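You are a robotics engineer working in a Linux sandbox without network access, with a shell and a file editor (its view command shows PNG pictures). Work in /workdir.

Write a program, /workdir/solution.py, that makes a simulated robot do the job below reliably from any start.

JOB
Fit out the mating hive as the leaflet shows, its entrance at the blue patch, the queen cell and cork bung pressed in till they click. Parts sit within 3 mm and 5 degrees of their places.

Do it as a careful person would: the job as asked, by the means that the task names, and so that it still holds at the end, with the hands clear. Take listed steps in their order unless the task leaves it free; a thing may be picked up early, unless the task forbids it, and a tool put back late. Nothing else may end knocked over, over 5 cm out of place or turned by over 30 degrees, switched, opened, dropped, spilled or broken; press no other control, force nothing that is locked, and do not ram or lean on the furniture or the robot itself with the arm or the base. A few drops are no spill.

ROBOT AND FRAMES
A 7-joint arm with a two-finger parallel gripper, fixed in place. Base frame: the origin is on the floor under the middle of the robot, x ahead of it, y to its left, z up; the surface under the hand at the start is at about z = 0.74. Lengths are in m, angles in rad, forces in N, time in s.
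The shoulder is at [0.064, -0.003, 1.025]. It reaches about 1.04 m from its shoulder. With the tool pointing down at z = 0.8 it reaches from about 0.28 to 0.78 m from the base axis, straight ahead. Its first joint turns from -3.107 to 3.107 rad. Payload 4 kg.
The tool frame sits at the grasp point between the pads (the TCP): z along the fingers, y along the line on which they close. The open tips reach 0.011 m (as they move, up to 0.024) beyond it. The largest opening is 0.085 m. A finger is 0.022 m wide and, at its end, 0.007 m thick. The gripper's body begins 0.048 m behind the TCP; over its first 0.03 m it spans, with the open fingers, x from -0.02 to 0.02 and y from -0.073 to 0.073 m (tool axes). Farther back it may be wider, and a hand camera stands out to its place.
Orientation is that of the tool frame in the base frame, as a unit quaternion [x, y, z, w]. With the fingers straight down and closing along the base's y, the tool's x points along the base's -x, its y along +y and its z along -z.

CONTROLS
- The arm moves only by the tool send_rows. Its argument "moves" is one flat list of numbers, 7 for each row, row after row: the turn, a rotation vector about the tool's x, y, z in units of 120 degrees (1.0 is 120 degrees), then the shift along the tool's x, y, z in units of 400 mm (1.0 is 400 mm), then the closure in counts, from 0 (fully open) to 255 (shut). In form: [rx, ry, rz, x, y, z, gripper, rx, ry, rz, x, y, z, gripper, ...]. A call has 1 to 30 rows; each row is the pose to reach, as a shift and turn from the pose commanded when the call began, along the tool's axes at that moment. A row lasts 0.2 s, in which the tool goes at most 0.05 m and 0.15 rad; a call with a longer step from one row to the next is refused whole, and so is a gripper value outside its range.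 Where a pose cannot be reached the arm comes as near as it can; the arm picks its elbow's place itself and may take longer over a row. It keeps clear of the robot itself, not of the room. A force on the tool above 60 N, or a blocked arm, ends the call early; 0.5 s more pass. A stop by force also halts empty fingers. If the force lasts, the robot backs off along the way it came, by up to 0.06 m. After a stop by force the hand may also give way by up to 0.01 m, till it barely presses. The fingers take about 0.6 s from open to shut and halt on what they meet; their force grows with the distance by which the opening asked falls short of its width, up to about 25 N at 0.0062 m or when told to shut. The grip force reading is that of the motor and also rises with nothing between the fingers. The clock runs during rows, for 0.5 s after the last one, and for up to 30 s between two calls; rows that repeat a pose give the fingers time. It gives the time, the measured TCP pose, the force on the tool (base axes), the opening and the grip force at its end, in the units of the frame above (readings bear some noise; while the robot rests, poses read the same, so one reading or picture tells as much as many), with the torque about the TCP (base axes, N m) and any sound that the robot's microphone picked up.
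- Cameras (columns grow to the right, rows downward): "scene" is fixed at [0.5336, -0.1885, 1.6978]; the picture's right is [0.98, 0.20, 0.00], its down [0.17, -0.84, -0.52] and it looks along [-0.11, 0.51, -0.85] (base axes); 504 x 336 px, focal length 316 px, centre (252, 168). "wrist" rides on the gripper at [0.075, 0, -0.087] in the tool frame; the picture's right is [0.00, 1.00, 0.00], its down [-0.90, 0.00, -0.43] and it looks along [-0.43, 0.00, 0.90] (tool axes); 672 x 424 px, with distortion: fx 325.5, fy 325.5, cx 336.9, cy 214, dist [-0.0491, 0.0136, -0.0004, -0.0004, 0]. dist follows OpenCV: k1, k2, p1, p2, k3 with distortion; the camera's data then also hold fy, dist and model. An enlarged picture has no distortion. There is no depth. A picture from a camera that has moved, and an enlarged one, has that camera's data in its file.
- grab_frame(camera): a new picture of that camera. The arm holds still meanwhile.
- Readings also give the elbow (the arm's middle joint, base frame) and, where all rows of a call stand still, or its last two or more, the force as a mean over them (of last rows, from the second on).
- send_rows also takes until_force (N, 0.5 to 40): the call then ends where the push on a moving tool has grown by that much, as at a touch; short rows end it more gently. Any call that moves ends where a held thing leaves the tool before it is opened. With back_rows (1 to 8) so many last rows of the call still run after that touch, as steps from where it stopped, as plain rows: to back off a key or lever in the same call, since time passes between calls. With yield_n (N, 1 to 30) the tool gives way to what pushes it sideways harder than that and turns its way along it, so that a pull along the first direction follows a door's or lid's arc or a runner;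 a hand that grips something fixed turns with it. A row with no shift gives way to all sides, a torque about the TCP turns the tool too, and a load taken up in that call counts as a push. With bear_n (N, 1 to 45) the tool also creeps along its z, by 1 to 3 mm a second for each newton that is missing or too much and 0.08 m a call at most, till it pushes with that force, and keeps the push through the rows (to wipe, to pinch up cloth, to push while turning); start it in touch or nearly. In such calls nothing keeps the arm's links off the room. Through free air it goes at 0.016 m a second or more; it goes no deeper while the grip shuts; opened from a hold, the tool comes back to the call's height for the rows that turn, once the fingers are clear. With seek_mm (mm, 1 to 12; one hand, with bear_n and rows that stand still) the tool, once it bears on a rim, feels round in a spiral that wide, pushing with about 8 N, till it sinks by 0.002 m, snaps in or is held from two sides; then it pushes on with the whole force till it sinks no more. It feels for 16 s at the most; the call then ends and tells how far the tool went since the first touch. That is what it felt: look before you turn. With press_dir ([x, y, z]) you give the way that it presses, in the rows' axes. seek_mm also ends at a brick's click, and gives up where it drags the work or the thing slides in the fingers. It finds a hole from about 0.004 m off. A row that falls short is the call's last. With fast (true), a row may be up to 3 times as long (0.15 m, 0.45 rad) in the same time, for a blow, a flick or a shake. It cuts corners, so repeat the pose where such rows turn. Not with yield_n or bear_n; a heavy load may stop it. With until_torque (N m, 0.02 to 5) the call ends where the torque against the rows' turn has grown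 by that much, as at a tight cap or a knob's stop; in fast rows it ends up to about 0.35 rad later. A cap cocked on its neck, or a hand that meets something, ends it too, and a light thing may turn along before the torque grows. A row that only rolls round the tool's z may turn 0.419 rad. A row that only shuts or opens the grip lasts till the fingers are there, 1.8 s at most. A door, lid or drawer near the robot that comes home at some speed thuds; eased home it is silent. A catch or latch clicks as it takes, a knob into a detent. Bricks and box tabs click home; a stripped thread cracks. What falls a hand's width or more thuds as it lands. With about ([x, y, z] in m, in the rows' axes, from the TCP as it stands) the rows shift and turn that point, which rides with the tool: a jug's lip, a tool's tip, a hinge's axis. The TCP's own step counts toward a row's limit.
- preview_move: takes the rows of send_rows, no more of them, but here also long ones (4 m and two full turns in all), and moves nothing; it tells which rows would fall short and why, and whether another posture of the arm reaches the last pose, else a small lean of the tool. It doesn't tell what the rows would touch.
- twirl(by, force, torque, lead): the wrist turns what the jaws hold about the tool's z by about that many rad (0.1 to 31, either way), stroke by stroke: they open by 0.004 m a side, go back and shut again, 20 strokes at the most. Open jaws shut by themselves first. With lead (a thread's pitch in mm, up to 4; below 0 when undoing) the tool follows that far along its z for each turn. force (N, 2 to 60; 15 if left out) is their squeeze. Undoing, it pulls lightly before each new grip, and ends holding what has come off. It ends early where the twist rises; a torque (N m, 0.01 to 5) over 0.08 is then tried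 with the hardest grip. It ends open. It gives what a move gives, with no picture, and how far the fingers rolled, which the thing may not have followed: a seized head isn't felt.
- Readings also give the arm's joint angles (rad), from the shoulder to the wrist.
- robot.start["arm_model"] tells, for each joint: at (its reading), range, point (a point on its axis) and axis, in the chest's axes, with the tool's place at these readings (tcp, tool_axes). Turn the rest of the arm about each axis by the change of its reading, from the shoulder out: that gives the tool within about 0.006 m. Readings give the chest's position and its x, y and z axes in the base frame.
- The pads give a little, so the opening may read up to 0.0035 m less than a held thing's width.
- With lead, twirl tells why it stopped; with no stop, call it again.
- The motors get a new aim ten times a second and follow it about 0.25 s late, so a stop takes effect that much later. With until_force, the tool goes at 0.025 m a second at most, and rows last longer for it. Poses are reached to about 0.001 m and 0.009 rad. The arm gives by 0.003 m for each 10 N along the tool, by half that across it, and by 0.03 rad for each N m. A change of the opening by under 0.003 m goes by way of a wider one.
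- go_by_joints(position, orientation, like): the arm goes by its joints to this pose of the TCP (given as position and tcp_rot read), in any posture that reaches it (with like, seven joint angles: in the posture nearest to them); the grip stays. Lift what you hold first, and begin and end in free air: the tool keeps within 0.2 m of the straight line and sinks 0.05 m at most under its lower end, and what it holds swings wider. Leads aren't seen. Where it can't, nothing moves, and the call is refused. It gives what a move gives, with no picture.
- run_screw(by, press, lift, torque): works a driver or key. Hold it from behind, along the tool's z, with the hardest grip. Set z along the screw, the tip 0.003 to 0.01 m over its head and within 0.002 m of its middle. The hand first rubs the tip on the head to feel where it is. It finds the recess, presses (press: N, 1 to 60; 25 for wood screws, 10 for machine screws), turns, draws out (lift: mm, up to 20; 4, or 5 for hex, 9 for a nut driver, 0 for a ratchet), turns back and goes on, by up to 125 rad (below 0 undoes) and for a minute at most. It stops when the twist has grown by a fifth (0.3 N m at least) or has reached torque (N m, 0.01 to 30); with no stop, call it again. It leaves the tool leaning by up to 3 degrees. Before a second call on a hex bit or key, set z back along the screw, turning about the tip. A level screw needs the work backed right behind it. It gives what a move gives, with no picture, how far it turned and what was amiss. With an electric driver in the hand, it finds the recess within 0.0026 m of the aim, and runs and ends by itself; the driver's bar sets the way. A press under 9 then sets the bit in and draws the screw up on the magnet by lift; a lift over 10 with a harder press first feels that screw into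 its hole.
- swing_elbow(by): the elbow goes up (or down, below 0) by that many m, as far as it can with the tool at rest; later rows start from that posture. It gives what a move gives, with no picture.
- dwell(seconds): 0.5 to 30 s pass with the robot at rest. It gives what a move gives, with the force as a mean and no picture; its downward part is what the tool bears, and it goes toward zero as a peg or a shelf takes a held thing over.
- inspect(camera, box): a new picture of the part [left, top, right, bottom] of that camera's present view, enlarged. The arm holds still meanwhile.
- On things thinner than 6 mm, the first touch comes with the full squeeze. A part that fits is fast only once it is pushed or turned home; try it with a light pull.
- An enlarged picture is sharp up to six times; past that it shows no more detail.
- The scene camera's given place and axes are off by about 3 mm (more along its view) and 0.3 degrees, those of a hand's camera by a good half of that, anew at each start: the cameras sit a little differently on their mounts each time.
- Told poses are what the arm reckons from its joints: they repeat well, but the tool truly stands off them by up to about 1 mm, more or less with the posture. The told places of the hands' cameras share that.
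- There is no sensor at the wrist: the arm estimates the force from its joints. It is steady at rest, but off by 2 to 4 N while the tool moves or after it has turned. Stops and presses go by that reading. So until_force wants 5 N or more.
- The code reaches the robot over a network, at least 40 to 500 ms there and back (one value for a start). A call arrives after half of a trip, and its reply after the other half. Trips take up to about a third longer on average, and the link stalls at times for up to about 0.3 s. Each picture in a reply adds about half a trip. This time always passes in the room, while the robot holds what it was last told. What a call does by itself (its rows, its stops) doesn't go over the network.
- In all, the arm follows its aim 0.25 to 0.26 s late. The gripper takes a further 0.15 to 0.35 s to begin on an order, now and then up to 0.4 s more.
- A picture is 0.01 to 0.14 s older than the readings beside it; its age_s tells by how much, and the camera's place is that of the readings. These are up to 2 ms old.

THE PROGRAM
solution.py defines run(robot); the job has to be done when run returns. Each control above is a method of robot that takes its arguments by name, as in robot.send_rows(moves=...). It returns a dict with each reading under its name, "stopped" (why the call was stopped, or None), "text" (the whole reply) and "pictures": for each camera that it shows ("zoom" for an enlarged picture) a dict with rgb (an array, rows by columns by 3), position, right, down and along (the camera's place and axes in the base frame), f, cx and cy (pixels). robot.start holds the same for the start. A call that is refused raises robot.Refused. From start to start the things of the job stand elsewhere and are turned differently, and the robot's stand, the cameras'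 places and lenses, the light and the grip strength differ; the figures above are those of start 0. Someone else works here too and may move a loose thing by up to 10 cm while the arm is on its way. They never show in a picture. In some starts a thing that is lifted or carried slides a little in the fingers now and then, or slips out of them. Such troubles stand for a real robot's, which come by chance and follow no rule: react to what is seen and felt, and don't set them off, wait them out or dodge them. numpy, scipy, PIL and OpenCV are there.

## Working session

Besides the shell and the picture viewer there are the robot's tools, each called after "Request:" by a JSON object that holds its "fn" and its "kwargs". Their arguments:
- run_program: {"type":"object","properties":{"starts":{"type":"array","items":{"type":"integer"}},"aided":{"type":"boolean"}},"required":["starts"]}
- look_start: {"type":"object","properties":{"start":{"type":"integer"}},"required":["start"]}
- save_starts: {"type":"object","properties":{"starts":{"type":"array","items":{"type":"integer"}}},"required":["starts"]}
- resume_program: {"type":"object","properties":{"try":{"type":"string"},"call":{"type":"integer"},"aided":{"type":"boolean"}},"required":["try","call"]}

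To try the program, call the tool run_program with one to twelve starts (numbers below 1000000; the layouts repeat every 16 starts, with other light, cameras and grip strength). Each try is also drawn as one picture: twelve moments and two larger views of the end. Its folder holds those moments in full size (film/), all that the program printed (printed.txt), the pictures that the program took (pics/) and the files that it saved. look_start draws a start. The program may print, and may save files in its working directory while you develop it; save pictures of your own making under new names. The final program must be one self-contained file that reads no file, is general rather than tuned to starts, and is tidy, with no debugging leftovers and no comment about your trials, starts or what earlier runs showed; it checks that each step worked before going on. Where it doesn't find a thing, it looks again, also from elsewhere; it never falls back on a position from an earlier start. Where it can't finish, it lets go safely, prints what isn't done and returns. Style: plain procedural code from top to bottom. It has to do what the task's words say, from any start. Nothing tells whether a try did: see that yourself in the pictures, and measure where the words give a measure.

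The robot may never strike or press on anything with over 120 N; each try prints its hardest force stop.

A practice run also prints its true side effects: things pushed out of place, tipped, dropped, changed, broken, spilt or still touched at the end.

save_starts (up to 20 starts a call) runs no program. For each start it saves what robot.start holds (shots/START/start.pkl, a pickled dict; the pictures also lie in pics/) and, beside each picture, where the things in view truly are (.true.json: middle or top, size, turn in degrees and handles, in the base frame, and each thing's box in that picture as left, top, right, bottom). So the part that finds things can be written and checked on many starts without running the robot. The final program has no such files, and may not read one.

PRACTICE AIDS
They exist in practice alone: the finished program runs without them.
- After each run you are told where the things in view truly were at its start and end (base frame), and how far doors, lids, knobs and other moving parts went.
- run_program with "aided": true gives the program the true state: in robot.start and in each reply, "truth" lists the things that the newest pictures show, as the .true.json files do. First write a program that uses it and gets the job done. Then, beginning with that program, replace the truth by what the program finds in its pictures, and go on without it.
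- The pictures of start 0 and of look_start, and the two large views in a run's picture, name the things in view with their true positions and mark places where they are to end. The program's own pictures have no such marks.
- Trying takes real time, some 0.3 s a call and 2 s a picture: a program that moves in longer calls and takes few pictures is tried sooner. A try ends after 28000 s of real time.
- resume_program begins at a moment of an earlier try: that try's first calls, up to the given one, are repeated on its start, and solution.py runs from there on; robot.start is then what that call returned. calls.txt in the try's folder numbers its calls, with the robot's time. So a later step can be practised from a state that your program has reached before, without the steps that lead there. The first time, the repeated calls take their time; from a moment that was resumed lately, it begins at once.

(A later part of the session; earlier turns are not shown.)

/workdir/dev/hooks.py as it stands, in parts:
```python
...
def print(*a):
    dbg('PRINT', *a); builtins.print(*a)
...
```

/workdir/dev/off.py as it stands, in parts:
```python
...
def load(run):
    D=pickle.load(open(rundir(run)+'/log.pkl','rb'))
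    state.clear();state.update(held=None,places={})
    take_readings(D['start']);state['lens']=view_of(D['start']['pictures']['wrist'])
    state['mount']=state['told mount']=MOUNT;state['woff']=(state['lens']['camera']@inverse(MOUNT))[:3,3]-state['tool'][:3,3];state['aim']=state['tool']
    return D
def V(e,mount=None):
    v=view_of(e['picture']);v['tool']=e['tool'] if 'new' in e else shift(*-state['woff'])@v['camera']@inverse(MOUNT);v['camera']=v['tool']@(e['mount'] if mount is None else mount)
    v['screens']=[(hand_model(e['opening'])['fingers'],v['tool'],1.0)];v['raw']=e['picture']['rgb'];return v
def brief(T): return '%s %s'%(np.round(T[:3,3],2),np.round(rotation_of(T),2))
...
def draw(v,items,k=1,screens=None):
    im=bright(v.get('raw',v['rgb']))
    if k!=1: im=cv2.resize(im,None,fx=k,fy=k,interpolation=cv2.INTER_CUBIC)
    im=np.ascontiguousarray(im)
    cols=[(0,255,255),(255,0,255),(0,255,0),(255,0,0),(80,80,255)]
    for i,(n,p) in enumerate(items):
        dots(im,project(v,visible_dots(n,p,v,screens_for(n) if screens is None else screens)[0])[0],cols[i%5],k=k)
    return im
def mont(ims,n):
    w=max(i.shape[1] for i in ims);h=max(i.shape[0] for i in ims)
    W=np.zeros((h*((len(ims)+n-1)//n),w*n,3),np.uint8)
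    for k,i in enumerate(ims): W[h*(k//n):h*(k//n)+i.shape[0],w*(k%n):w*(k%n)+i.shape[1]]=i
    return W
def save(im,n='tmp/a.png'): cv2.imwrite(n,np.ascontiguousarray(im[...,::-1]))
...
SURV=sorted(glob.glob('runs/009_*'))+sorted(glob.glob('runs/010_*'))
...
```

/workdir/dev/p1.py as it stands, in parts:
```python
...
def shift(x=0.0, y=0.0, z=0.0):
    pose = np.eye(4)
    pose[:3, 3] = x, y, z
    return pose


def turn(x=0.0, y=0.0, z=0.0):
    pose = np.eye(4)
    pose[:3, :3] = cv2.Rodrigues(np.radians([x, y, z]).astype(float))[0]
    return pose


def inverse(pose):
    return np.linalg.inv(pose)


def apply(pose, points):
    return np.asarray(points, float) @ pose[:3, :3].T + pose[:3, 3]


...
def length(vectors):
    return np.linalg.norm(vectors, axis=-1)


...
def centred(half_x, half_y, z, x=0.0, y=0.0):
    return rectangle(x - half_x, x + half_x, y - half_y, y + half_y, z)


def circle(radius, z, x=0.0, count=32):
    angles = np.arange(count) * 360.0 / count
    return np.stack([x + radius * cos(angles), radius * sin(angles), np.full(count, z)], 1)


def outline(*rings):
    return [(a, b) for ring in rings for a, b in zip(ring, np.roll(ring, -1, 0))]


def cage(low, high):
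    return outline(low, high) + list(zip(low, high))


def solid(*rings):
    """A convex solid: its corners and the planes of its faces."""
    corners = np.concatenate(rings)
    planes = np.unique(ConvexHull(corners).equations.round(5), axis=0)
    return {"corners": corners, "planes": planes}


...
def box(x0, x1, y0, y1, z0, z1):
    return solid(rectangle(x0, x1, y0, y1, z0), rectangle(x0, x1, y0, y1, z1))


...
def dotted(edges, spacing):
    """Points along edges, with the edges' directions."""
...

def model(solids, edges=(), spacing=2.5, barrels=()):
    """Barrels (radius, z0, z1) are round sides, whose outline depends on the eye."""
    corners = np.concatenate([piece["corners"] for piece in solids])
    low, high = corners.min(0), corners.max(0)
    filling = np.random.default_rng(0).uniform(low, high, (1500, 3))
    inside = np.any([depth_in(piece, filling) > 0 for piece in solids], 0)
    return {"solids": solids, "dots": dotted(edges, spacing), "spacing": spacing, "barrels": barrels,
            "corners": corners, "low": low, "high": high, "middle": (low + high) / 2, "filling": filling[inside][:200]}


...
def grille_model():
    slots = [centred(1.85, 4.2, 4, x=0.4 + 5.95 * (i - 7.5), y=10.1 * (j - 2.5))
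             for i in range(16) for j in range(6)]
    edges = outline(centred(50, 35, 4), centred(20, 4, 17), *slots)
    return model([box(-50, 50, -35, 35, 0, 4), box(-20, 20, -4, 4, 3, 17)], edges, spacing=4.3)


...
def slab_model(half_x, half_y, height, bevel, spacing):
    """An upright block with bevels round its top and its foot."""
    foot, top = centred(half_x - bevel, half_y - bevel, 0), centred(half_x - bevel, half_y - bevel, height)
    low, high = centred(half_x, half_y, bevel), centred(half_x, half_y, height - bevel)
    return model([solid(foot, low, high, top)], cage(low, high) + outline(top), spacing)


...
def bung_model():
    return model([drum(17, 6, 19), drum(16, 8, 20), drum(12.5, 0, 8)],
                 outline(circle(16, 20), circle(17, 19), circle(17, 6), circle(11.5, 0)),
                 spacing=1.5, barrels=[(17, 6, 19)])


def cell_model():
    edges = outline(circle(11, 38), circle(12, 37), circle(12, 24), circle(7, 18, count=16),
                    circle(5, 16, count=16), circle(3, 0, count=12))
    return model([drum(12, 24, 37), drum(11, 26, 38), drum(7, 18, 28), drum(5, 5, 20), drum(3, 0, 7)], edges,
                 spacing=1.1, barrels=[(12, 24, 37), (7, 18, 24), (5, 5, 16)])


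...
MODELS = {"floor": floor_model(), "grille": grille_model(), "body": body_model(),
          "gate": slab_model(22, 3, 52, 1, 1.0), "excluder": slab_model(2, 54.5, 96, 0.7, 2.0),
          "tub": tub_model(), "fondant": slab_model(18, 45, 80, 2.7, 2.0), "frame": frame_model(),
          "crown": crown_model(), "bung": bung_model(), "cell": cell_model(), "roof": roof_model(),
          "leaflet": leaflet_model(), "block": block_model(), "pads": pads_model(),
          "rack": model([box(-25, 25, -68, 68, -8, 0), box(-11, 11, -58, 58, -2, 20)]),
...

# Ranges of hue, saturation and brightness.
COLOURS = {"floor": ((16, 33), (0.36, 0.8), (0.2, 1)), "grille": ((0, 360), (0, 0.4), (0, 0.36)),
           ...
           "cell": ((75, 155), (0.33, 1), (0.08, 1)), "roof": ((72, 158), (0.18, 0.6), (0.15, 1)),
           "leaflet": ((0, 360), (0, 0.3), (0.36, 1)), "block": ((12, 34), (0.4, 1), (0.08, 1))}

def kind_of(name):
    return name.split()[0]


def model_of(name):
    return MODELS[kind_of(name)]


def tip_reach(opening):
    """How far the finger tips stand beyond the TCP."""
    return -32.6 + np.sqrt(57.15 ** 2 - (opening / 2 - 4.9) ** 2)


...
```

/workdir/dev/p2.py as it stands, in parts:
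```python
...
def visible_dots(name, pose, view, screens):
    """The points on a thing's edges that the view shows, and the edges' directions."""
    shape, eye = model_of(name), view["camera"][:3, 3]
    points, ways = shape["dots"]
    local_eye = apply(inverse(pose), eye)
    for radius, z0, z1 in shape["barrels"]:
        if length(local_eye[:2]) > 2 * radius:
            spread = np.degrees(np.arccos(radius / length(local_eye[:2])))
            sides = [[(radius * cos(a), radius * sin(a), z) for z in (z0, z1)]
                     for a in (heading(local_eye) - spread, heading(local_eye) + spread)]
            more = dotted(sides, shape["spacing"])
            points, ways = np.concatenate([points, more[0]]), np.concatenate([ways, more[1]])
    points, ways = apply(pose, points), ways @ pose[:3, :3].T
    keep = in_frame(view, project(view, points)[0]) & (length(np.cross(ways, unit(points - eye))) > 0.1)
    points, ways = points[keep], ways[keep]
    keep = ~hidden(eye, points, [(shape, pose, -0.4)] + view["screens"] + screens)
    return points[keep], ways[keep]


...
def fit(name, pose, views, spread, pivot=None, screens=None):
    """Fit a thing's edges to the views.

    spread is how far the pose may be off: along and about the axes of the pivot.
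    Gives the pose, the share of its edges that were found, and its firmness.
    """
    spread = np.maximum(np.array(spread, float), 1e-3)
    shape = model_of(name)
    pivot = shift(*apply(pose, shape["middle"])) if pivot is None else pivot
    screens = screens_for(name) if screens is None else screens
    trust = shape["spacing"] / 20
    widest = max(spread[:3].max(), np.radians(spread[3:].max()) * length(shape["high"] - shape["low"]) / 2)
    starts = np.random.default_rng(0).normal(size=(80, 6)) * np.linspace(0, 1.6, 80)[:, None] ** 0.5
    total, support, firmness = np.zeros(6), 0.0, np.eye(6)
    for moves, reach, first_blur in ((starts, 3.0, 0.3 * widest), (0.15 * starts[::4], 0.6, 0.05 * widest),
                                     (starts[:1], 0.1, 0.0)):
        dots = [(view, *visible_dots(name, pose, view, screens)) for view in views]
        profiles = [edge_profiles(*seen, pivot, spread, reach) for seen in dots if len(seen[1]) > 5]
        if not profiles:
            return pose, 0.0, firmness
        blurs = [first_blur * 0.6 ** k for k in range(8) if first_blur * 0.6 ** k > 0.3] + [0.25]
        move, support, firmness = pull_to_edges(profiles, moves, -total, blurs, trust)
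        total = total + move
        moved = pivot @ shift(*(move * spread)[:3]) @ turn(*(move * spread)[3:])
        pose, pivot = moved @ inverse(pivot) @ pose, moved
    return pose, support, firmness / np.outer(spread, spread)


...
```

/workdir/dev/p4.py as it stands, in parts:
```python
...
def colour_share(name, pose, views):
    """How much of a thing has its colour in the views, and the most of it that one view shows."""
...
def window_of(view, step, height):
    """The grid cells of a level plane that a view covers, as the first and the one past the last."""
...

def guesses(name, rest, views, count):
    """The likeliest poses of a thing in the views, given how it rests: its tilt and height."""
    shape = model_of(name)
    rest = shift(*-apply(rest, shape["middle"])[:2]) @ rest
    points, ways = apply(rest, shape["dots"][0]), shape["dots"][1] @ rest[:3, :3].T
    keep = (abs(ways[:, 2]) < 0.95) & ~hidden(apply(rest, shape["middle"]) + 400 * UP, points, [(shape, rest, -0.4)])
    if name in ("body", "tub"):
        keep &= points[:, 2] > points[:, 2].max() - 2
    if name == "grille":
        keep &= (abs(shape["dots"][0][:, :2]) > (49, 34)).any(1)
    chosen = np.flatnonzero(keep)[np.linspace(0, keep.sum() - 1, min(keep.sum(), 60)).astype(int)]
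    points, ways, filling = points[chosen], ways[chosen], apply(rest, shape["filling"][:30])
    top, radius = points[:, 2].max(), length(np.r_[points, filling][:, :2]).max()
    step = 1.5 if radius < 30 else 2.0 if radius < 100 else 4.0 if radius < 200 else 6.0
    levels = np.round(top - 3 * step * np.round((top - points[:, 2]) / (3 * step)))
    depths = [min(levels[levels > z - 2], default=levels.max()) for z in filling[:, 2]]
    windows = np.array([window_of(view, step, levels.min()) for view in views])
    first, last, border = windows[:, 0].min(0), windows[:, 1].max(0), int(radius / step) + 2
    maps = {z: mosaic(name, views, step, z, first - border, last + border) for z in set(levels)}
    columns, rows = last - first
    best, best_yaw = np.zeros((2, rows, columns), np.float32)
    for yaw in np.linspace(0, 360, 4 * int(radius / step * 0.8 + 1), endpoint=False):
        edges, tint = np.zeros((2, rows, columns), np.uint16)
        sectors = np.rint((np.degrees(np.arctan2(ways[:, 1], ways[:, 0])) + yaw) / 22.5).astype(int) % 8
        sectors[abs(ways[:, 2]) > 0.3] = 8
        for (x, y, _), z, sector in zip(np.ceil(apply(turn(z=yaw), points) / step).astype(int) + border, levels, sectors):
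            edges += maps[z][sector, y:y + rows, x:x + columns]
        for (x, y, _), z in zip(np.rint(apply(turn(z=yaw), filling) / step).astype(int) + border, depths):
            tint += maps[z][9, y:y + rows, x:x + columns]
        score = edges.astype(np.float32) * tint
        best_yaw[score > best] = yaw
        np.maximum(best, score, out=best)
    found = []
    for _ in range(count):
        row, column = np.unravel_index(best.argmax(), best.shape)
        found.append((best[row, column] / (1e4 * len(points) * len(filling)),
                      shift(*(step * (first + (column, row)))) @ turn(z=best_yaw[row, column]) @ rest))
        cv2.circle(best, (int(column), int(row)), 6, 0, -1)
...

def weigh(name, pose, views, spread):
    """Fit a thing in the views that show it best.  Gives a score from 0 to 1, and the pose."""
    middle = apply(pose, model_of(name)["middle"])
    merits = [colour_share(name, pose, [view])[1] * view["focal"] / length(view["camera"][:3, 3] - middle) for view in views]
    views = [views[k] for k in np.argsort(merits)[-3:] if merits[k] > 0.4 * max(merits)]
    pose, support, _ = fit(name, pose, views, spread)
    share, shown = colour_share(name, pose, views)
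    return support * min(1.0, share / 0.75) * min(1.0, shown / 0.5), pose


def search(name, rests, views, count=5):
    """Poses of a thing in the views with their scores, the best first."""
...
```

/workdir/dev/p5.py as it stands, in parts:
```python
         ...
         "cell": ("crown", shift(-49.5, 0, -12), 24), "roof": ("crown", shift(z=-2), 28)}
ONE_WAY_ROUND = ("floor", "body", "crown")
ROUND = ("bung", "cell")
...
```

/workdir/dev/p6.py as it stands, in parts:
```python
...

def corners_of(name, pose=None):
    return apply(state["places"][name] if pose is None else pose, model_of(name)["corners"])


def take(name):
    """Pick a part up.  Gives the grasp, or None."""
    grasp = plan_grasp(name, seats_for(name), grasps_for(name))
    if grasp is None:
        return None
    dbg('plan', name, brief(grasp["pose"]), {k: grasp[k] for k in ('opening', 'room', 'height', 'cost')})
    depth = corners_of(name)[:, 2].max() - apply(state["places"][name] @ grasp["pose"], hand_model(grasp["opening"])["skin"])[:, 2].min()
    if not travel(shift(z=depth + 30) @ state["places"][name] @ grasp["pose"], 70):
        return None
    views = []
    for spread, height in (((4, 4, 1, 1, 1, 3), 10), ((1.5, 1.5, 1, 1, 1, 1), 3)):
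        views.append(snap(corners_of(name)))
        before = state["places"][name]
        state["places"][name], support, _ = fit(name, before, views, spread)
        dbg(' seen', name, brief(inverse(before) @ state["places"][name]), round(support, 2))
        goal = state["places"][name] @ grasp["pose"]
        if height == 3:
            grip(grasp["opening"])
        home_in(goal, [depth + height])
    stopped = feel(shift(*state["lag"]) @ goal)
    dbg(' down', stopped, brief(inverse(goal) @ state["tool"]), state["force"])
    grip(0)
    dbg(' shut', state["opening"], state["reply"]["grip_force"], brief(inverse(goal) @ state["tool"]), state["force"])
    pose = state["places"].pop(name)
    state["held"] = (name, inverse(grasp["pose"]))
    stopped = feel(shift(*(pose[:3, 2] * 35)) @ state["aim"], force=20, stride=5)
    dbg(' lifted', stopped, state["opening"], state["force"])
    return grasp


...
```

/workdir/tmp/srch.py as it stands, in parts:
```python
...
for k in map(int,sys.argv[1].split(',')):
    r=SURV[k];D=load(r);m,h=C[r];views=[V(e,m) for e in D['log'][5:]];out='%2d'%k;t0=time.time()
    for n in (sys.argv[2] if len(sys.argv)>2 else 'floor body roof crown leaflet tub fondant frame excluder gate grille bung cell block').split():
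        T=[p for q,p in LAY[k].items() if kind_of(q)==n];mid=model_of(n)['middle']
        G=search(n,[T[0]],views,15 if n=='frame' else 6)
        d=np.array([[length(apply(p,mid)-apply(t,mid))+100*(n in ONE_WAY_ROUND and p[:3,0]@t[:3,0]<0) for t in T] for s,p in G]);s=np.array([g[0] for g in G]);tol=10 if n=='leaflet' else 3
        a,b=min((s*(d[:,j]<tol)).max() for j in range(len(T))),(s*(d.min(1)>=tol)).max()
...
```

```bash
cd /workdir; python3 - <<'EOF'
s=open('dev/p1.py').read()
s=s.replace('''# Ranges of hue''','''# How the frames and the excluder stand in their rack.
RACK = {**{f"frame {k + 1}": shift(40 * k - 100) for k in range(5)}, "excluder": shift(104.5) @ turn(y=3)}
MODELS["combs"] = model([solid(apply(pose, piece["corners"])) for name, pose in RACK.items()
                         for piece in MODELS[name.split()[0]]["solids"]],
                        outline(*(centred(9, 61, 80, x=40 * k - 100) for k in range(5)), centred(2, 54.5, 96, x=109.5)))

# Ranges of hue''')
s=s.replace('''           "leaflet": ((0, 360)''','''           "combs": ((20, 54), (0.17, 0.9), (0.2, 1)), "leaflet": ((0, 360)''')
open('dev/p1.py','w').write(s)
s=open('dev/p5.py').read()
s=s.replace('("floor", "body", "crown")','("floor", "combs", "body", "crown")')
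open('dev/p5.py','w').write(s)
EOF
cat > tmp/t2.py <<'EOF'
exec(open('/workdir/dev/off.py').read())
C=pickle.load(open('tmp/cal3.pkl','rb'));LAY=pickle.load(open('tmp/lay.pkl','rb'))
for k,r in enumerate(SURV):
    D=load(r);h=C[r][1]
    t=[t for e in D['log'] for t in e['truth'] if t['name']=='queen excluder'][0]
    print(k,t['tilt'],t['yaw'],apply(inverse(h),np.array(t['centre'])*1000),[(inverse(h)@p)[:2,3].round().tolist() for n,p in LAY[k].items() if kind_of(n)=='frame'])
for k,n in ((13,'grille'),(4,'grille'),(14,'grille'),(8,'cell'),(3,'cell'),(4,'leaflet'),(3,'leaflet'),(1,'frame')):
    r=SURV[k];D=load(r);m,h=C[r];views=[V(e,m) for e in D['log'][5:]];T=LAY[k][n if n!='frame' else 'frame 1']
    print(k,n)
    for s,p in guesses(n,T,views,4): print('   g %.2f'%s,brief(inverse(T)@p))
    for s,p in search(n,[T],views)[:3]: print('   s %.2f'%s,brief(inverse(T)@p))
    s,p=weigh(n,T,views,(1,1,.5,.2,.2,1));print('   t %.2f'%s,brief(inverse(T)@p),colour_share(n,T,views))
EOF
python3 tmp/t2.py
```

```text
0 3 -45.0 [401.77  -1.36  26.84] [[195.0, -1.0], [235.0, -1.0], [274.0, -1.0], [316.0, -1.0], [355.0, -1.0]]
1 3 -45.0 [402.78  -0.84  26.66] [[195.0, -1.0], [235.0, 0.0], [276.0, -1.0], [315.0, -1.0], [355.0, -1.0]]
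2 3 -90.0 [401.6    0.66  26.28] [[195.0, 1.0], [235.0, 1.0], [275.0, 1.0], [315.0, 1.0], [355.0, 1.0]]
3 3 -45.0 [400.66   0.76  27.27] [[194.0, 0.0], [234.0, 1.0], [273.0, 1.0], [314.0, 1.0], [354.0, 1.0]]
4 3 -45.0 [402.43  -1.27  26.18] [[195.0, -2.0], [235.0, -2.0], [275.0, -1.0], [315.0, -2.0], [355.0, -2.0]]
5 3 -90.0 [402.4   -0.56  26.75] [[195.0, -0.0], [235.0, -0.0], [275.0, -0.0], [315.0, -0.0], [355.0, -0.0]]
6 3 -45.0 [403.14  -1.38  25.65] [[196.0, -0.0], [236.0, -1.0], [276.0, -1.0], [315.0, -1.0], [356.0, -1.0]]
7 3 -45.0 [402.86  -0.67  26.3 ] [[196.0, 0.0], [235.0, 0.0], [276.0, -1.0], [315.0, -1.0], [355.0, 0.0]]
8 3 -90.0 [402.52  -0.51  26.85] [[196.0, -0.0], [236.0, -0.0], [276.0, -0.0], [316.0, -0.0], [356.0, -0.0]]
9 3 -45.0 [402.52  -0.64  26.04] [[195.0, 0.0], [236.0, -1.0], [275.0, -1.0], [315.0, -1.0], [356.0, -1.0]]
10 3 -90.0 [402.4    0.25  26.51] [[195.0, 0.0], [235.0, 0.0], [275.0, 0.0], [315.0, 0.0], [355.0, 0.0]]
11 3 -45.0 [402.96  -1.31  26.76] [[196.0, -1.0], [235.0, -1.0], [276.0, -1.0], [315.0, -1.0], [356.0, -1.0]]
12 3 -45.0 [403.03  -0.23  26.21] [[196.0, -1.0], [235.0, -1.0], [276.0, -0.0], [315.0, -0.0], [356.0, -1.0]]
13 3 -45.0 [401.87  -1.38  26.02] [[195.0, -1.0], [235.0, -1.0], [275.0, -1.0], [314.0, -1.0], [355.0, -1.0]]
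14 3 -90.0 [402.44   0.22  27.  ] [[195.0, 0.0], [235.0, 0.0], [275.0, 0.0], [315.0, 0.0], [355.0, 0.0]]
15 3 -45.0 [403.07  -1.17  26.8 ] [[196.0, -0.0], [235.0, -0.0], [276.0, -1.0], [315.0, -1.0], [356.0, -0.0]]
13 grille
   g 0.64 [-1.51  5.63  0.  ] [ 0.  0. -0.]
   g 0.59 [ 4.34 -5.58  0.  ] [ 0.  0. -0.]
   g 0.59 [-8.41 -4.39  0.  ] [  0.   0. 180.]
   g 0.55 [-15.65   5.38   0.  ] [ 0.  0. -0.]
   s 0.36 [-5.19  0.53 -0.13] [  -0.02   -0.06 -179.96]
   s 0.35 [ -2.97 -17.19   0.06] [-0.02 -0.1   0.66]
   s 0.34 [ 0.19 -6.82  0.12] [-0.02  0.02 -0.02]
   t 0.36 [-0.02  0.73 -0.24] [-0.01  0.03 -0.62] (0.9954545454545455, np.float64(1.0))
4 grille
   g 0.74 [ 2.13 -3.93  0.  ] [  -0.     -0.   -176.25]
   g 0.67 [-5.41  6.23  0.  ] [  0.   0. 180.]
   g 0.61 [-16.22  -5.73   0.  ] [0.   0.   3.75]
   g 0.60 [7.37 7.04 0.  ] [  -0.     -0.   -176.25]
   s 0.35 [ 2.99  0.79 -0.15] [ -0.03   0.05 179.85]
   s 0.34 [-0.55  0.46 -0.12] [  -0.     -0.01 -179.16]
   s 0.34 [-4.75  0.89 -0.06] [  0.03   0.02 178.82]
   t 0.34 [ 1.43  0.32 -0.58] [-0.03  0.02 -0.03] (0.9885550786838341, np.float64(1.0))
14 grille
   g 0.71 [-3.84 -3.21  0.  ] [ 0.    0.   -3.75]
   g 0.59 [ 8.25 -4.57  0.  ] [0.   0.   3.75]
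   g 0.56 [-0.79 14.98  0.  ] [  -0.     -0.   -168.75]
   g 0.56 [-17.71  -5.94   0.  ] [  0.   0. 180.]
   s 0.37 [-4.16 -0.97  0.05] [-0.   -0.19 -0.81]
   s 0.36 [ 5.09 -1.12 -0.63] [-0.1   0.06  0.18]
   s 0.33 [-14.2   -1.18   0.37] [  -0.04   -0.01 -179.78]
   t 0.38 [-0.38 -1.08  0.44] [-0.05  0.01 -0.01] (0.9756410256410256, np.float64(1.0))
8 cell
   g 0.30 [-248.96 -466.82    0.  ] [  -0.    0. -180.]
   g 0.29 [-201.84 -444.41    0.  ] [ -0.   0. -90.]
   g 0.29 [-239.12 -473.17    0.  ] [  0.     0.   128.57]
   g 0.28 [-208.56 -451.28    0.  ] [  0.     0.   141.43]
   s 0.32 [-238.55 -472.2     0.01] [ -0.01   0.01 128.48]
   s 0.27 [-209.52 -449.99    0.01] [  0.     0.01 141.45]
   s 0.27 [-246.78 -468.91    0.01] [  0.01  -0.01 179.96]
   t 0.14 [ 0.13 -0.62 -0.02] [-0.  0.  0.] (0.4392735527809308, np.float64(1.0))
3 cell
   g 0.34 [255.34 455.95   0.  ] [  0.     0.   141.43]
   g 0.33 [0.97 3.68 0.  ] [ 0.    0.   12.86]
   g 0.32 [253.13 465.3    0.  ] [  0.    -0.   167.14]
   g 0.31 [254.38 437.67   0.  ] [ 0.    0.   77.14]
   s 0.25 [257.32 452.3    0.06] [  0.01  -0.01 141.42]
   s 0.23 [232.61 463.39  -0.03] [-0.   -0.   51.53]
   s 0.22 [257.52 467.34  -0.08] [  0.01  -0.02 167.19]
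   t 0.15 [0.43 0.89 0.01] [-0.  0.  0.] (0.4330708661417323, np.float64(1.0))
4 leaflet
   g 0.55 [-570.11 -352.85    0.  ] [  0.     0.   -84.19]
   g 0.52 [-577.2  -285.34    0.  ] [  0.     0.   -84.19]
   g 0.51 [-585.19 -209.39    0.  ] [  0.     0.   -84.19]
   g 0.50 [-560.12 -407.26    0.  ] [  0.     0.   -81.29]
   s 0.98 [-578.36 -208.69   -0.02] [ -0.02   0.02 -83.94]
   s 0.97 [-585.82 -122.56   -0.02] [ -0.03   0.03 -83.96]
   s 0.84 [-568.45 -345.1    -0.04] [ -1.     0.91 -84.02]
   t 0.56 [-0.86  1.59  0.5 ] [-0.09 -0.2  -0.43] (0.6005025125628141, np.float64(0.81))
3 leaflet
   g 0.53 [-621.08 -279.72    0.  ] [ -0.   -0.  -92.9]
   g 0.53 [-619.01 -220.36    0.  ] [ -0.   -0.  -92.9]
   g 0.51 [ 483.06 -390.45    0.  ] [ 0.  0. 90.]
   g 0.50 [-613.14 -173.87    0.  ] [ -0.   -0.  -92.9]
   s 0.94 [-606.23 -174.19   -0.02] [ -0.01   0.03 -92.1 ]
   s 0.56 [ 475.28 -386.09   -0.02] [-0.14 -0.17 87.91]
   s 0.50 [-617.87 -279.88   -0.11] [ -0.92   1.06 -92.75]
   t 0.75 [ 0.92 -0.04 -0.01] [-0.08 -0.25 -0.13] (0.7118055555555556, np.float64(0.72))
1 frame
   g 0.77 [118.79  -1.41   0.  ] [  0.   0. 180.]
   g 0.76 [158.39  -1.41   0.  ] [  0.   0. 180.]
   g 0.74 [79.2  -1.41  0.  ] [  0.   0. 180.]
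   g 0.68 [79.2  12.73  0.  ] [  -0.    -0.  -176.4]
   s 0.70 [79.71  0.58 -0.28] [  -0.65    0.04 -179.8 ]
   s 0.62 [79.69  7.99 -0.28] [  -0.66    0.08 -179.78]
   s 0.57 [120.19  -0.02   0.02] [  -0.05   -0.1  -179.84]
   t 0.50 [ 0.76  0.25 -0.11] [ 0.04 -0.27 -0.12] (0.7239263803680982, np.float64(1.0))
```

```bash
cd /workdir; python3 - <<'EOF'
s=open('dev/p1.py').read()
s=s.replace('''def model(solids, edges=(), spacing=2.5, barrels=()):
    """Barrels (radius, z0, z1) are round sides, whose outline depends on the eye."""''','''def model(solids, edges=(), spacing=2.5, barrels=(), details=()):
    """Barrels (radius, z0, z1) are round sides, whose outline depends on the eye.  Details show only from near."""''')
s=s.replace('''    return {"solids": solids, "dots": dotted(edges, spacing), "spacing": spacing, "barrels": barrels,
            "corners": corners, "low": low, "high": high, "middle": (low + high) / 2, "filling": filling[inside][:200]}''','''    return {"solids": solids, "dots": dotted(edges, spacing), "near dots": dotted([*edges, *details], spacing),
            "spacing": spacing, "barrels": barrels, "corners": corners, "low": low, "high": high,
            "middle": (low + high) / 2, "size": length(high - low), "filling": filling[inside][:200]}''')
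s=s.replace('''    edges = outline(centred(50, 35, 4), centred(20, 4, 17), *slots)
    return model([box(-50, 50, -35, 35, 0, 4), box(-20, 20, -4, 4, 3, 17)], edges, spacing=4.3)''','''    return model([box(-50, 50, -35, 35, 0, 4), box(-20, 20, -4, 4, 3, 17)],
                 outline(centred(50, 35, 4), centred(20, 4, 17)), spacing=2.5, details=outline(*slots[::5]))''')
s=s.replace('cage(low, high) + outline(top), spacing)','cage(low, high), spacing, details=outline(top))')
s=s.replace('''                 outline(circle(16, 20), circle(17, 19), circle(17, 6), circle(11.5, 0)),
                 spacing=1.5, barrels=[(17, 6, 19)])''','''                 outline(circle(17, 19), circle(17, 6), circle(11.5, 0)),
                 spacing=1.5, barrels=[(17, 6, 19)], details=outline(circle(16, 20)))''')
s=s.replace('outline(circle(11, 38), circle(12, 37)','outline(circle(12, 37)').replace('(5, 5, 16)])','(5, 5, 16)], details=outline(circle(11, 38)))')
open('dev/p1.py','w').write(s)
s=open('dev/p2.py').read()
s=s.replace('''    points, ways = shape["dots"]
    local_eye = apply(inverse(pose), eye)
''','''    local_eye = apply(inverse(pose), eye)
    points, ways = shape["near dots" if view["focal"] > 2 * length(local_eye - shape["middle"]) else "dots"]
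''').replace('length(shape["high"] - shape["low"]) / 2','shape["size"] / 2')
open('dev/p2.py','w').write(s)
s=open('dev/p4.py').read()
s=s.replace('''def guesses(name, rest, views, count):
    """The likeliest poses of a thing in the views, given how it rests: its tilt and height."""''','''def guesses(name, rest, views, near, reach, count):
    """The likeliest poses of a thing within reach of a point, given how it rests: its tilt and height."""''')
s=s.replace('''    windows = np.array([window_of(view, step, levels.min()) for view in views])
    first, last, border = windows[:, 0].min(0), windows[:, 1].max(0), int(radius / step) + 2
''','''    halo = circle(radius + 16, 0, count=24 if name == "cell" else 0)
    first, last = ((near[:2] - reach) // step).astype(int), ((near[:2] + reach) // step).astype(int) + 2
    border = int((radius + 16) / step) + 2
''')
s=s.replace('''    best, best_yaw = np.zeros((2, rows, columns), np.float32)
''','''    best, best_yaw, glow = np.zeros((3, rows, columns), np.float32)
    for x, y, _ in np.rint(halo / step).astype(int) + border:
        glow += maps[levels.min()][9, y:y + rows, x:x + columns]
''').replace('score = edges.astype(np.float32) * tint','score = edges * (tint - glow)')
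a=s.index('def weigh')
s=s[:a]+'''def weigh(name, pose, views, spread, pivot=None):
    """Fit a thing in the views that show it best.  Gives a score from 0 to 1, and the pose."""
    merits = [colour_share(name, pose, [view])[1] * view["focal"] / length(view["camera"][:3, 3] - middle_of(name, pose))
              for view in views]
    views = [views[k] for k in np.argsort(merits)[-3:] if merits[k] > 0.3 * max(merits)]
    pose, support, _ = fit(name, pose, views, spread, pivot)
    share, shown = colour_share(name, pose, views)
    return support * min(1.0, share / (0.4 if name in ("cell", "leaflet") else 0.65)) * min(1.0, shown / 0.3), pose


def search(name, rests, views, near, reach):
    """Poses of a thing in the views with their scores, the best first."""
    size, lean = model_of(name)["size"], 2.0 if name == "excluder" else 0.3
    slack, found = 2.5 + size / 100, []
    rough = sorted((guess for rest in rests for guess in guesses(name, rest, views, near, reach, 4)), key=lambda guess: -guess[0])
    for pose in [pose for score, pose in rough[:10] if score > 0.6 * rough[0][0]]:
        middle = shift(*(middle_of(name, pose) if name == "floor" else pose[:3, 3]))
        for yaw in (0, 180) if name in ONE_WAY_ROUND else (0,):
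            found.append(weigh(name, middle @ turn(z=yaw) @ inverse(middle) @ pose, views,
                               (slack, slack, 0.5, lean, lean, np.degrees(2 * slack / size))))
    return sorted(found, key=lambda item: -item[0])


'''
open('dev/p4.py','w').write(s)
s=open('dev/p1.py').read()
s=s.replace('''def tip_reach(''','''def corners_of(name, pose):
    return apply(pose, model_of(name)["corners"])


def middle_of(name, pose):
    return apply(pose, model_of(name)["middle"])


def resting(name, attitude, height):
    """The pose in which a thing with that attitude rests at a height, with its middle over the origin."""
    x, y, _ = middle_of(name, attitude)
    return shift(-x, -y, height - corners_of(name, attitude)[:, 2].min()) @ attitude


def tip_reach(''').replace('angles = np.arange(count) * 360.0 / count','angles = np.linspace(0, 360, count, endpoint=False)')
open('dev/p1.py','w').write(s)
s=open('dev/p6.py').read()
a=s.index('def corners_of');b=s.index('def take')
open('dev/p6.py','w').write(s[:a]+s[b:])
s=open('tmp/srch.py').read()
s=s.replace("frame excluder","combs").replace("G=search(n,[T[0]],views,15 if n=='frame' else 6)","G=search(n,[T[0]] if n!='cell' else [resting(n,turn(y=a),740) for a in (0,90,180)],views,apply(h,(0,280 if n=='leaflet' else 0,0)),220 if n=='leaflet' else 600)").replace("out='%2d'%k;","out='%2d'%k;LAY[k]['combs']=h@shift(275,0,-22);").replace("tol=10 if n=='leaflet' else 3","tol=10 if n in('leaflet','cell','grille') else 4")
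open('tmp/srch.py','w').write(s)
EOF
export OMP_NUM_THREADS=1 OPENBLAS_NUM_THREADS=1; python3 tmp/srch.py 0,1,2,3,4,5,6,7 & python3 tmp/srch.py 8,9,10,11,12,13,14,15; wait
```

```text
 0 flo 81/57  bod 65/62  roo 80/61  cro 82/74  lea  0/44! tub 70/43  fon 72/44  com  0/80! gat 49/34  gri 47/42  bun 63/30  cel 52/33  blo  0/24! 24s
 8 flo 63/43  bod 64/60  roo 78/58  cro 85/77  lea 31/45! tub 66/28  fon 68/35  com  0/79! gat 45/28  gri 53/39  bun 65/36  cel  0/21! blo 81/15  26s
 1 flo 87/60  bod 65/63  roo 84/61  cro 84/73  lea  0/49! tub 63/30  fon 80/ 8  com  0/81! gat 46/35  gri 49/43  bun 57/20  cel 45/33  blo 94/12  20s
 9 flo 76/53  bod 56/54  roo 80/65  cro 78/69  lea 31/57! tub 58/38  fon 69/46  com  0/66! gat 50/35  gri 42/43! bun 70/ 0  cel 63/ 0  blo 83/21  19s
 2 flo 71/45  bod 51/49  roo 77/61  cro 70/64  lea 30/25  tub 45/20  fon 64/46  com  0/66! gat 43/28  gri 33/35! bun 65/ 0  cel 30/26  blo 73/32  21s
10 flo 78/56  bod 66/63  roo 72/57  cro 88/76  lea  0/43! tub 68/29  fon 74/23  com  0/85! gat 52/35  gri 37/47! bun 70/ 0  cel 72/26  blo 91/33  24s
 3 flo 79/45  bod 55/52  roo 83/67  cro 85/78  lea  0/64! tub 68/26  fon 80/49  com  0/74! gat 46/31  gri 38/29  bun 61/ 0  cel  0/ 0  blo 82/30  19s
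11 flo 85/53  bod 64/61  roo 81/60  cro 78/72  lea  0/39! tub 76/51  fon 80/50  com  0/78! gat 42/32  gri 47/25  bun 68/ 0  cel 51/28  blo  0/12! 19s
 4 flo 83/55  bod 67/65  roo 65/55  cro 85/74  lea 36/58! tub 72/ 0  fon 74/39  com  0/83! gat 47/35  gri 42/38  bun 64/ 0  cel 69/28  blo 88/16  19s
12 flo 66/49  bod 53/50  roo 75/64  cro 72/64  lea  0/56! tub 51/34  fon 57/36  com  0/66! gat 43/30  gri 42/40  bun 64/29  cel 43/26  blo  0/29! 19s
 5 flo 68/47  bod 50/48  roo 66/52  cro 77/71  lea  0/46! tub 48/ 0  fon 55/35  com  0/65! gat 37/21  gri 41/37  bun 67/16  cel 36/ 5  blo  0/36! 19s
13 flo 84/50  bod 62/58  roo 78/58  cro 84/74  lea  0/36! tub 70/46  fon 81/48  com  0/89! gat 54/29  gri 49/50! bun 62/19  cel 54/ 0  blo  0/39! 18s
 6 flo 84/49  bod 56/53  roo 83/65  cro 77/69  lea  0/43! tub 56/28  fon 75/53  com  0/77! gat 46/16  gri 46/34  bun 57/21  cel 45/28  blo  0/31! 20s
14 flo 81/54  bod 65/61  roo 79/58  cro 86/77  lea  0/25! tub 67/47  fon 75/30  com  0/77! gat 46/32  gri 49/38  bun 74/ 0  cel 54/26  blo  0/31! 21s
 7 flo 76/53  bod 52/49  roo 76/63  cro 76/70  lea  0/54! tub 49/30  fon 67/33  com  0/75! gat 42/27  gri 33/43! bun 63/ 0  cel 69/24  blo 74/18  20s
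15 flo 81/50  bod 64/61  roo 71/50  cro 81/71  lea  0/32! tub 61/45  fon 80/31  com  0/72! gat 42/33  gri 43/45! bun 65/ 0  cel 60/32  blo 90/13  26s
```

```bash
cd /workdir; cat > tmp/t2.py <<'EOF'
exec(open('/workdir/dev/off.py').read())
C=pickle.load(open('tmp/cal3.pkl','rb'));LAY=pickle.load(open('tmp/lay.pkl','rb'));ims=[]
for k,n in ((0,'combs'),(10,'grille'),(7,'grille'),(8,'cell'),(3,'cell'),(4,'leaflet'),(3,'leaflet'),(12,'leaflet')):
    r=SURV[k];D=load(r);m,h=C[r];views=[V(e,m) for e in D['log'][5:]];LAY[k]['combs']=h@shift(275,0,-22);T=LAY[k][n]
    print(k,n);near,reach=apply(h,(0,280 if n=='leaflet' else 0,0)),220 if n=='leaflet' else 600
    for s,p in guesses(n,T,views,near,reach,3): print('   g %.2f'%s,brief(inverse(T)@p))
    G=search(n,[T],views,near,reach)
    for s,p in G[:2]: print('   s %.2f'%s,brief(inverse(T)@p))
    s,p=weigh(n,T,views,(1,1,.5,.2,.2,1));print('   t %.2f'%s,brief(inverse(T)@p),colour_share(n,T,views))
    v=max(views,key=lambda v:colour_share(n,T,[v])[1]/length(v['camera'][:3,3]-T[:3,3]));ims.append(draw(v,[(n,T),(n,G[0][1])]))
save(cv2.resize(mont(ims,3),None,fx=.8,fy=.8,interpolation=cv2.INTER_AREA))
EOF
python3 tmp/t2.py
```

```text
0 combs
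   g 0.79 [22.29 -2.67  0.  ] [0. 0. 0.]
   g 0.72 [-17.65   0.19   0.  ] [  0.   0. 180.]
   g 0.67 [-62.91   0.24   0.  ] [  0.   0. 180.]
   s 0.80 [19.96 -0.84  0.38] [ 0.08  0.03 -0.02]
   s 0.73 [-19.87  -0.79   0.44] [ -0.14  -0.16 179.93]
   t 0.36 [ 1.18 -0.97 -1.29] [ 0.14  0.1  -0.23] (0.5800561797752809, np.float64(1.0))
10 grille
   g 0.73 [2.37 3.52 0.  ] [0.  0.  3.6]
   g 0.67 [-3.57 -7.83  0.  ] [  0.   0. 180.]
   g 0.59 [563.26   0.48   0.  ] [ 0.   0.  10.8]
   s 0.47 [563.66   0.63   0.06] [ 0.03 -0.01 10.95]
   s 0.37 [-3.63  4.97  0.36] [ -0.18   0.17 179.64]
   t 0.34 [-0.1  -0.96  0.24] [-0.01  0.04  0.02] (1.0, np.float64(1.0))
7 grille
   g 0.71 [ 3.3  -3.89  0.  ] [ 0.  0. -0.]
   g 0.64 [-0.77  7.58  0.  ] [  -0.    -0.  -176.4]
   g 0.58 [ 514.54 -257.88   -0.  ] [  0.    0.  165.6]
   s 0.43 [ 557.43 -271.64   -0.07] [  0.24   0.06 164.11]
   s 0.42 [ 512.87 -259.01   -0.05] [  0.19   0.11 164.27]
   t 0.35 [-1.23 -0.13 -0.16] [-0.02 -0.05  0.01] (0.9913169319826338, np.float64(1.0))
8 cell
   g 0.20 [ 0.62 -0.93  0.  ] [  0.     0.   128.57]
   g 0.20 [-250.03 -273.51    0.  ] [ 0.   -0.   38.57]
   g 0.19 [543.8  129.24   0.  ] [  0.     0.   115.71]
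   s 0.28 [544.66 127.88   0.01] [  0.     0.   115.67]
   s 0.26 [ 0.43 -0.95 -0.01] [  0.01   0.01 128.61]
   t 0.25 [ 0.11 -0.6  -0.03] [-0.  0. -0.] (0.4392735527809308, np.float64(1.0))
3 cell
   g 0.26 [-1.39  5.53  0.  ] [ 0.    0.   51.43]
   g 0.25 [267.97 274.77   0.  ] [  0.     0.   102.86]
   g 0.22 [255.34 455.95   0.  ] [  0.     0.   141.43]
   s 0.36 [0.19 1.6  0.11] [ 0.01  0.02 51.43]
   s 0.27 [266.14 273.64  -0.03] [  0.     0.01 102.8 ]
   t 0.27 [0.43 0.89 0.02] [-0.    0.01  0.  ] (0.4330708661417323, np.float64(1.0))
4 leaflet
   g 0.46 [-10.66 -33.83   0.  ] [ 0.   0.  -2.9]
   g 0.45 [-61.96   7.71   0.  ] [0. 0. 0.]
   g 0.43 [-109.7    15.49    0.  ] [0. 0. 0.]
   s 0.56 [-75.35   2.33   0.05] [-0.17  0.08 -0.43]
   s 0.54 [-111.87    2.53    0.05] [ 0.05 -0.13 -0.41]
   t 0.72 [-0.86  1.59  0.5 ] [-0.09 -0.2  -0.43] (0.6005025125628141, np.float64(0.81))
3 leaflet
   g 0.50 [-297.54  -10.84    0.  ] [0.   0.   5.81]
   g 0.48 [-246.37   -4.13    0.  ] [0.   0.   5.81]
   g 0.48 [-335.85  -13.74    0.  ] [0.   0.   5.81]
   s 0.64 [-25.07   0.07  -0.03] [ 0.03  0.07 -0.11]
   s 0.30 [-332.35  -18.45    0.08] [-0.06  0.05  5.49]
   t 0.80 [ 0.92 -0.04 -0.01] [-0.08 -0.25 -0.13] (0.7118055555555556, np.float64(0.72))
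12 leaflet
   g 0.47 [ -8.62 -48.03   0.  ] [ 0.    0.   -5.81]
   g 0.46 [-72.13   3.22   0.  ] [ 0.  0. -0.]
   g 0.45 [-120.25  -22.01    0.  ] [  0.     0.   -20.32]
   s 0.52 [-85.81   1.34   0.05] [ 0.09 -0.12  0.03]
   s 0.31 [ -1.99 -57.22   0.09] [-0.2   0.13 -8.85]
   t 0.67 [-0.4   1.17  0.47] [-0.07 -0.29 -0.  ] (0.6473829201101928, np.float64(0.845))
```

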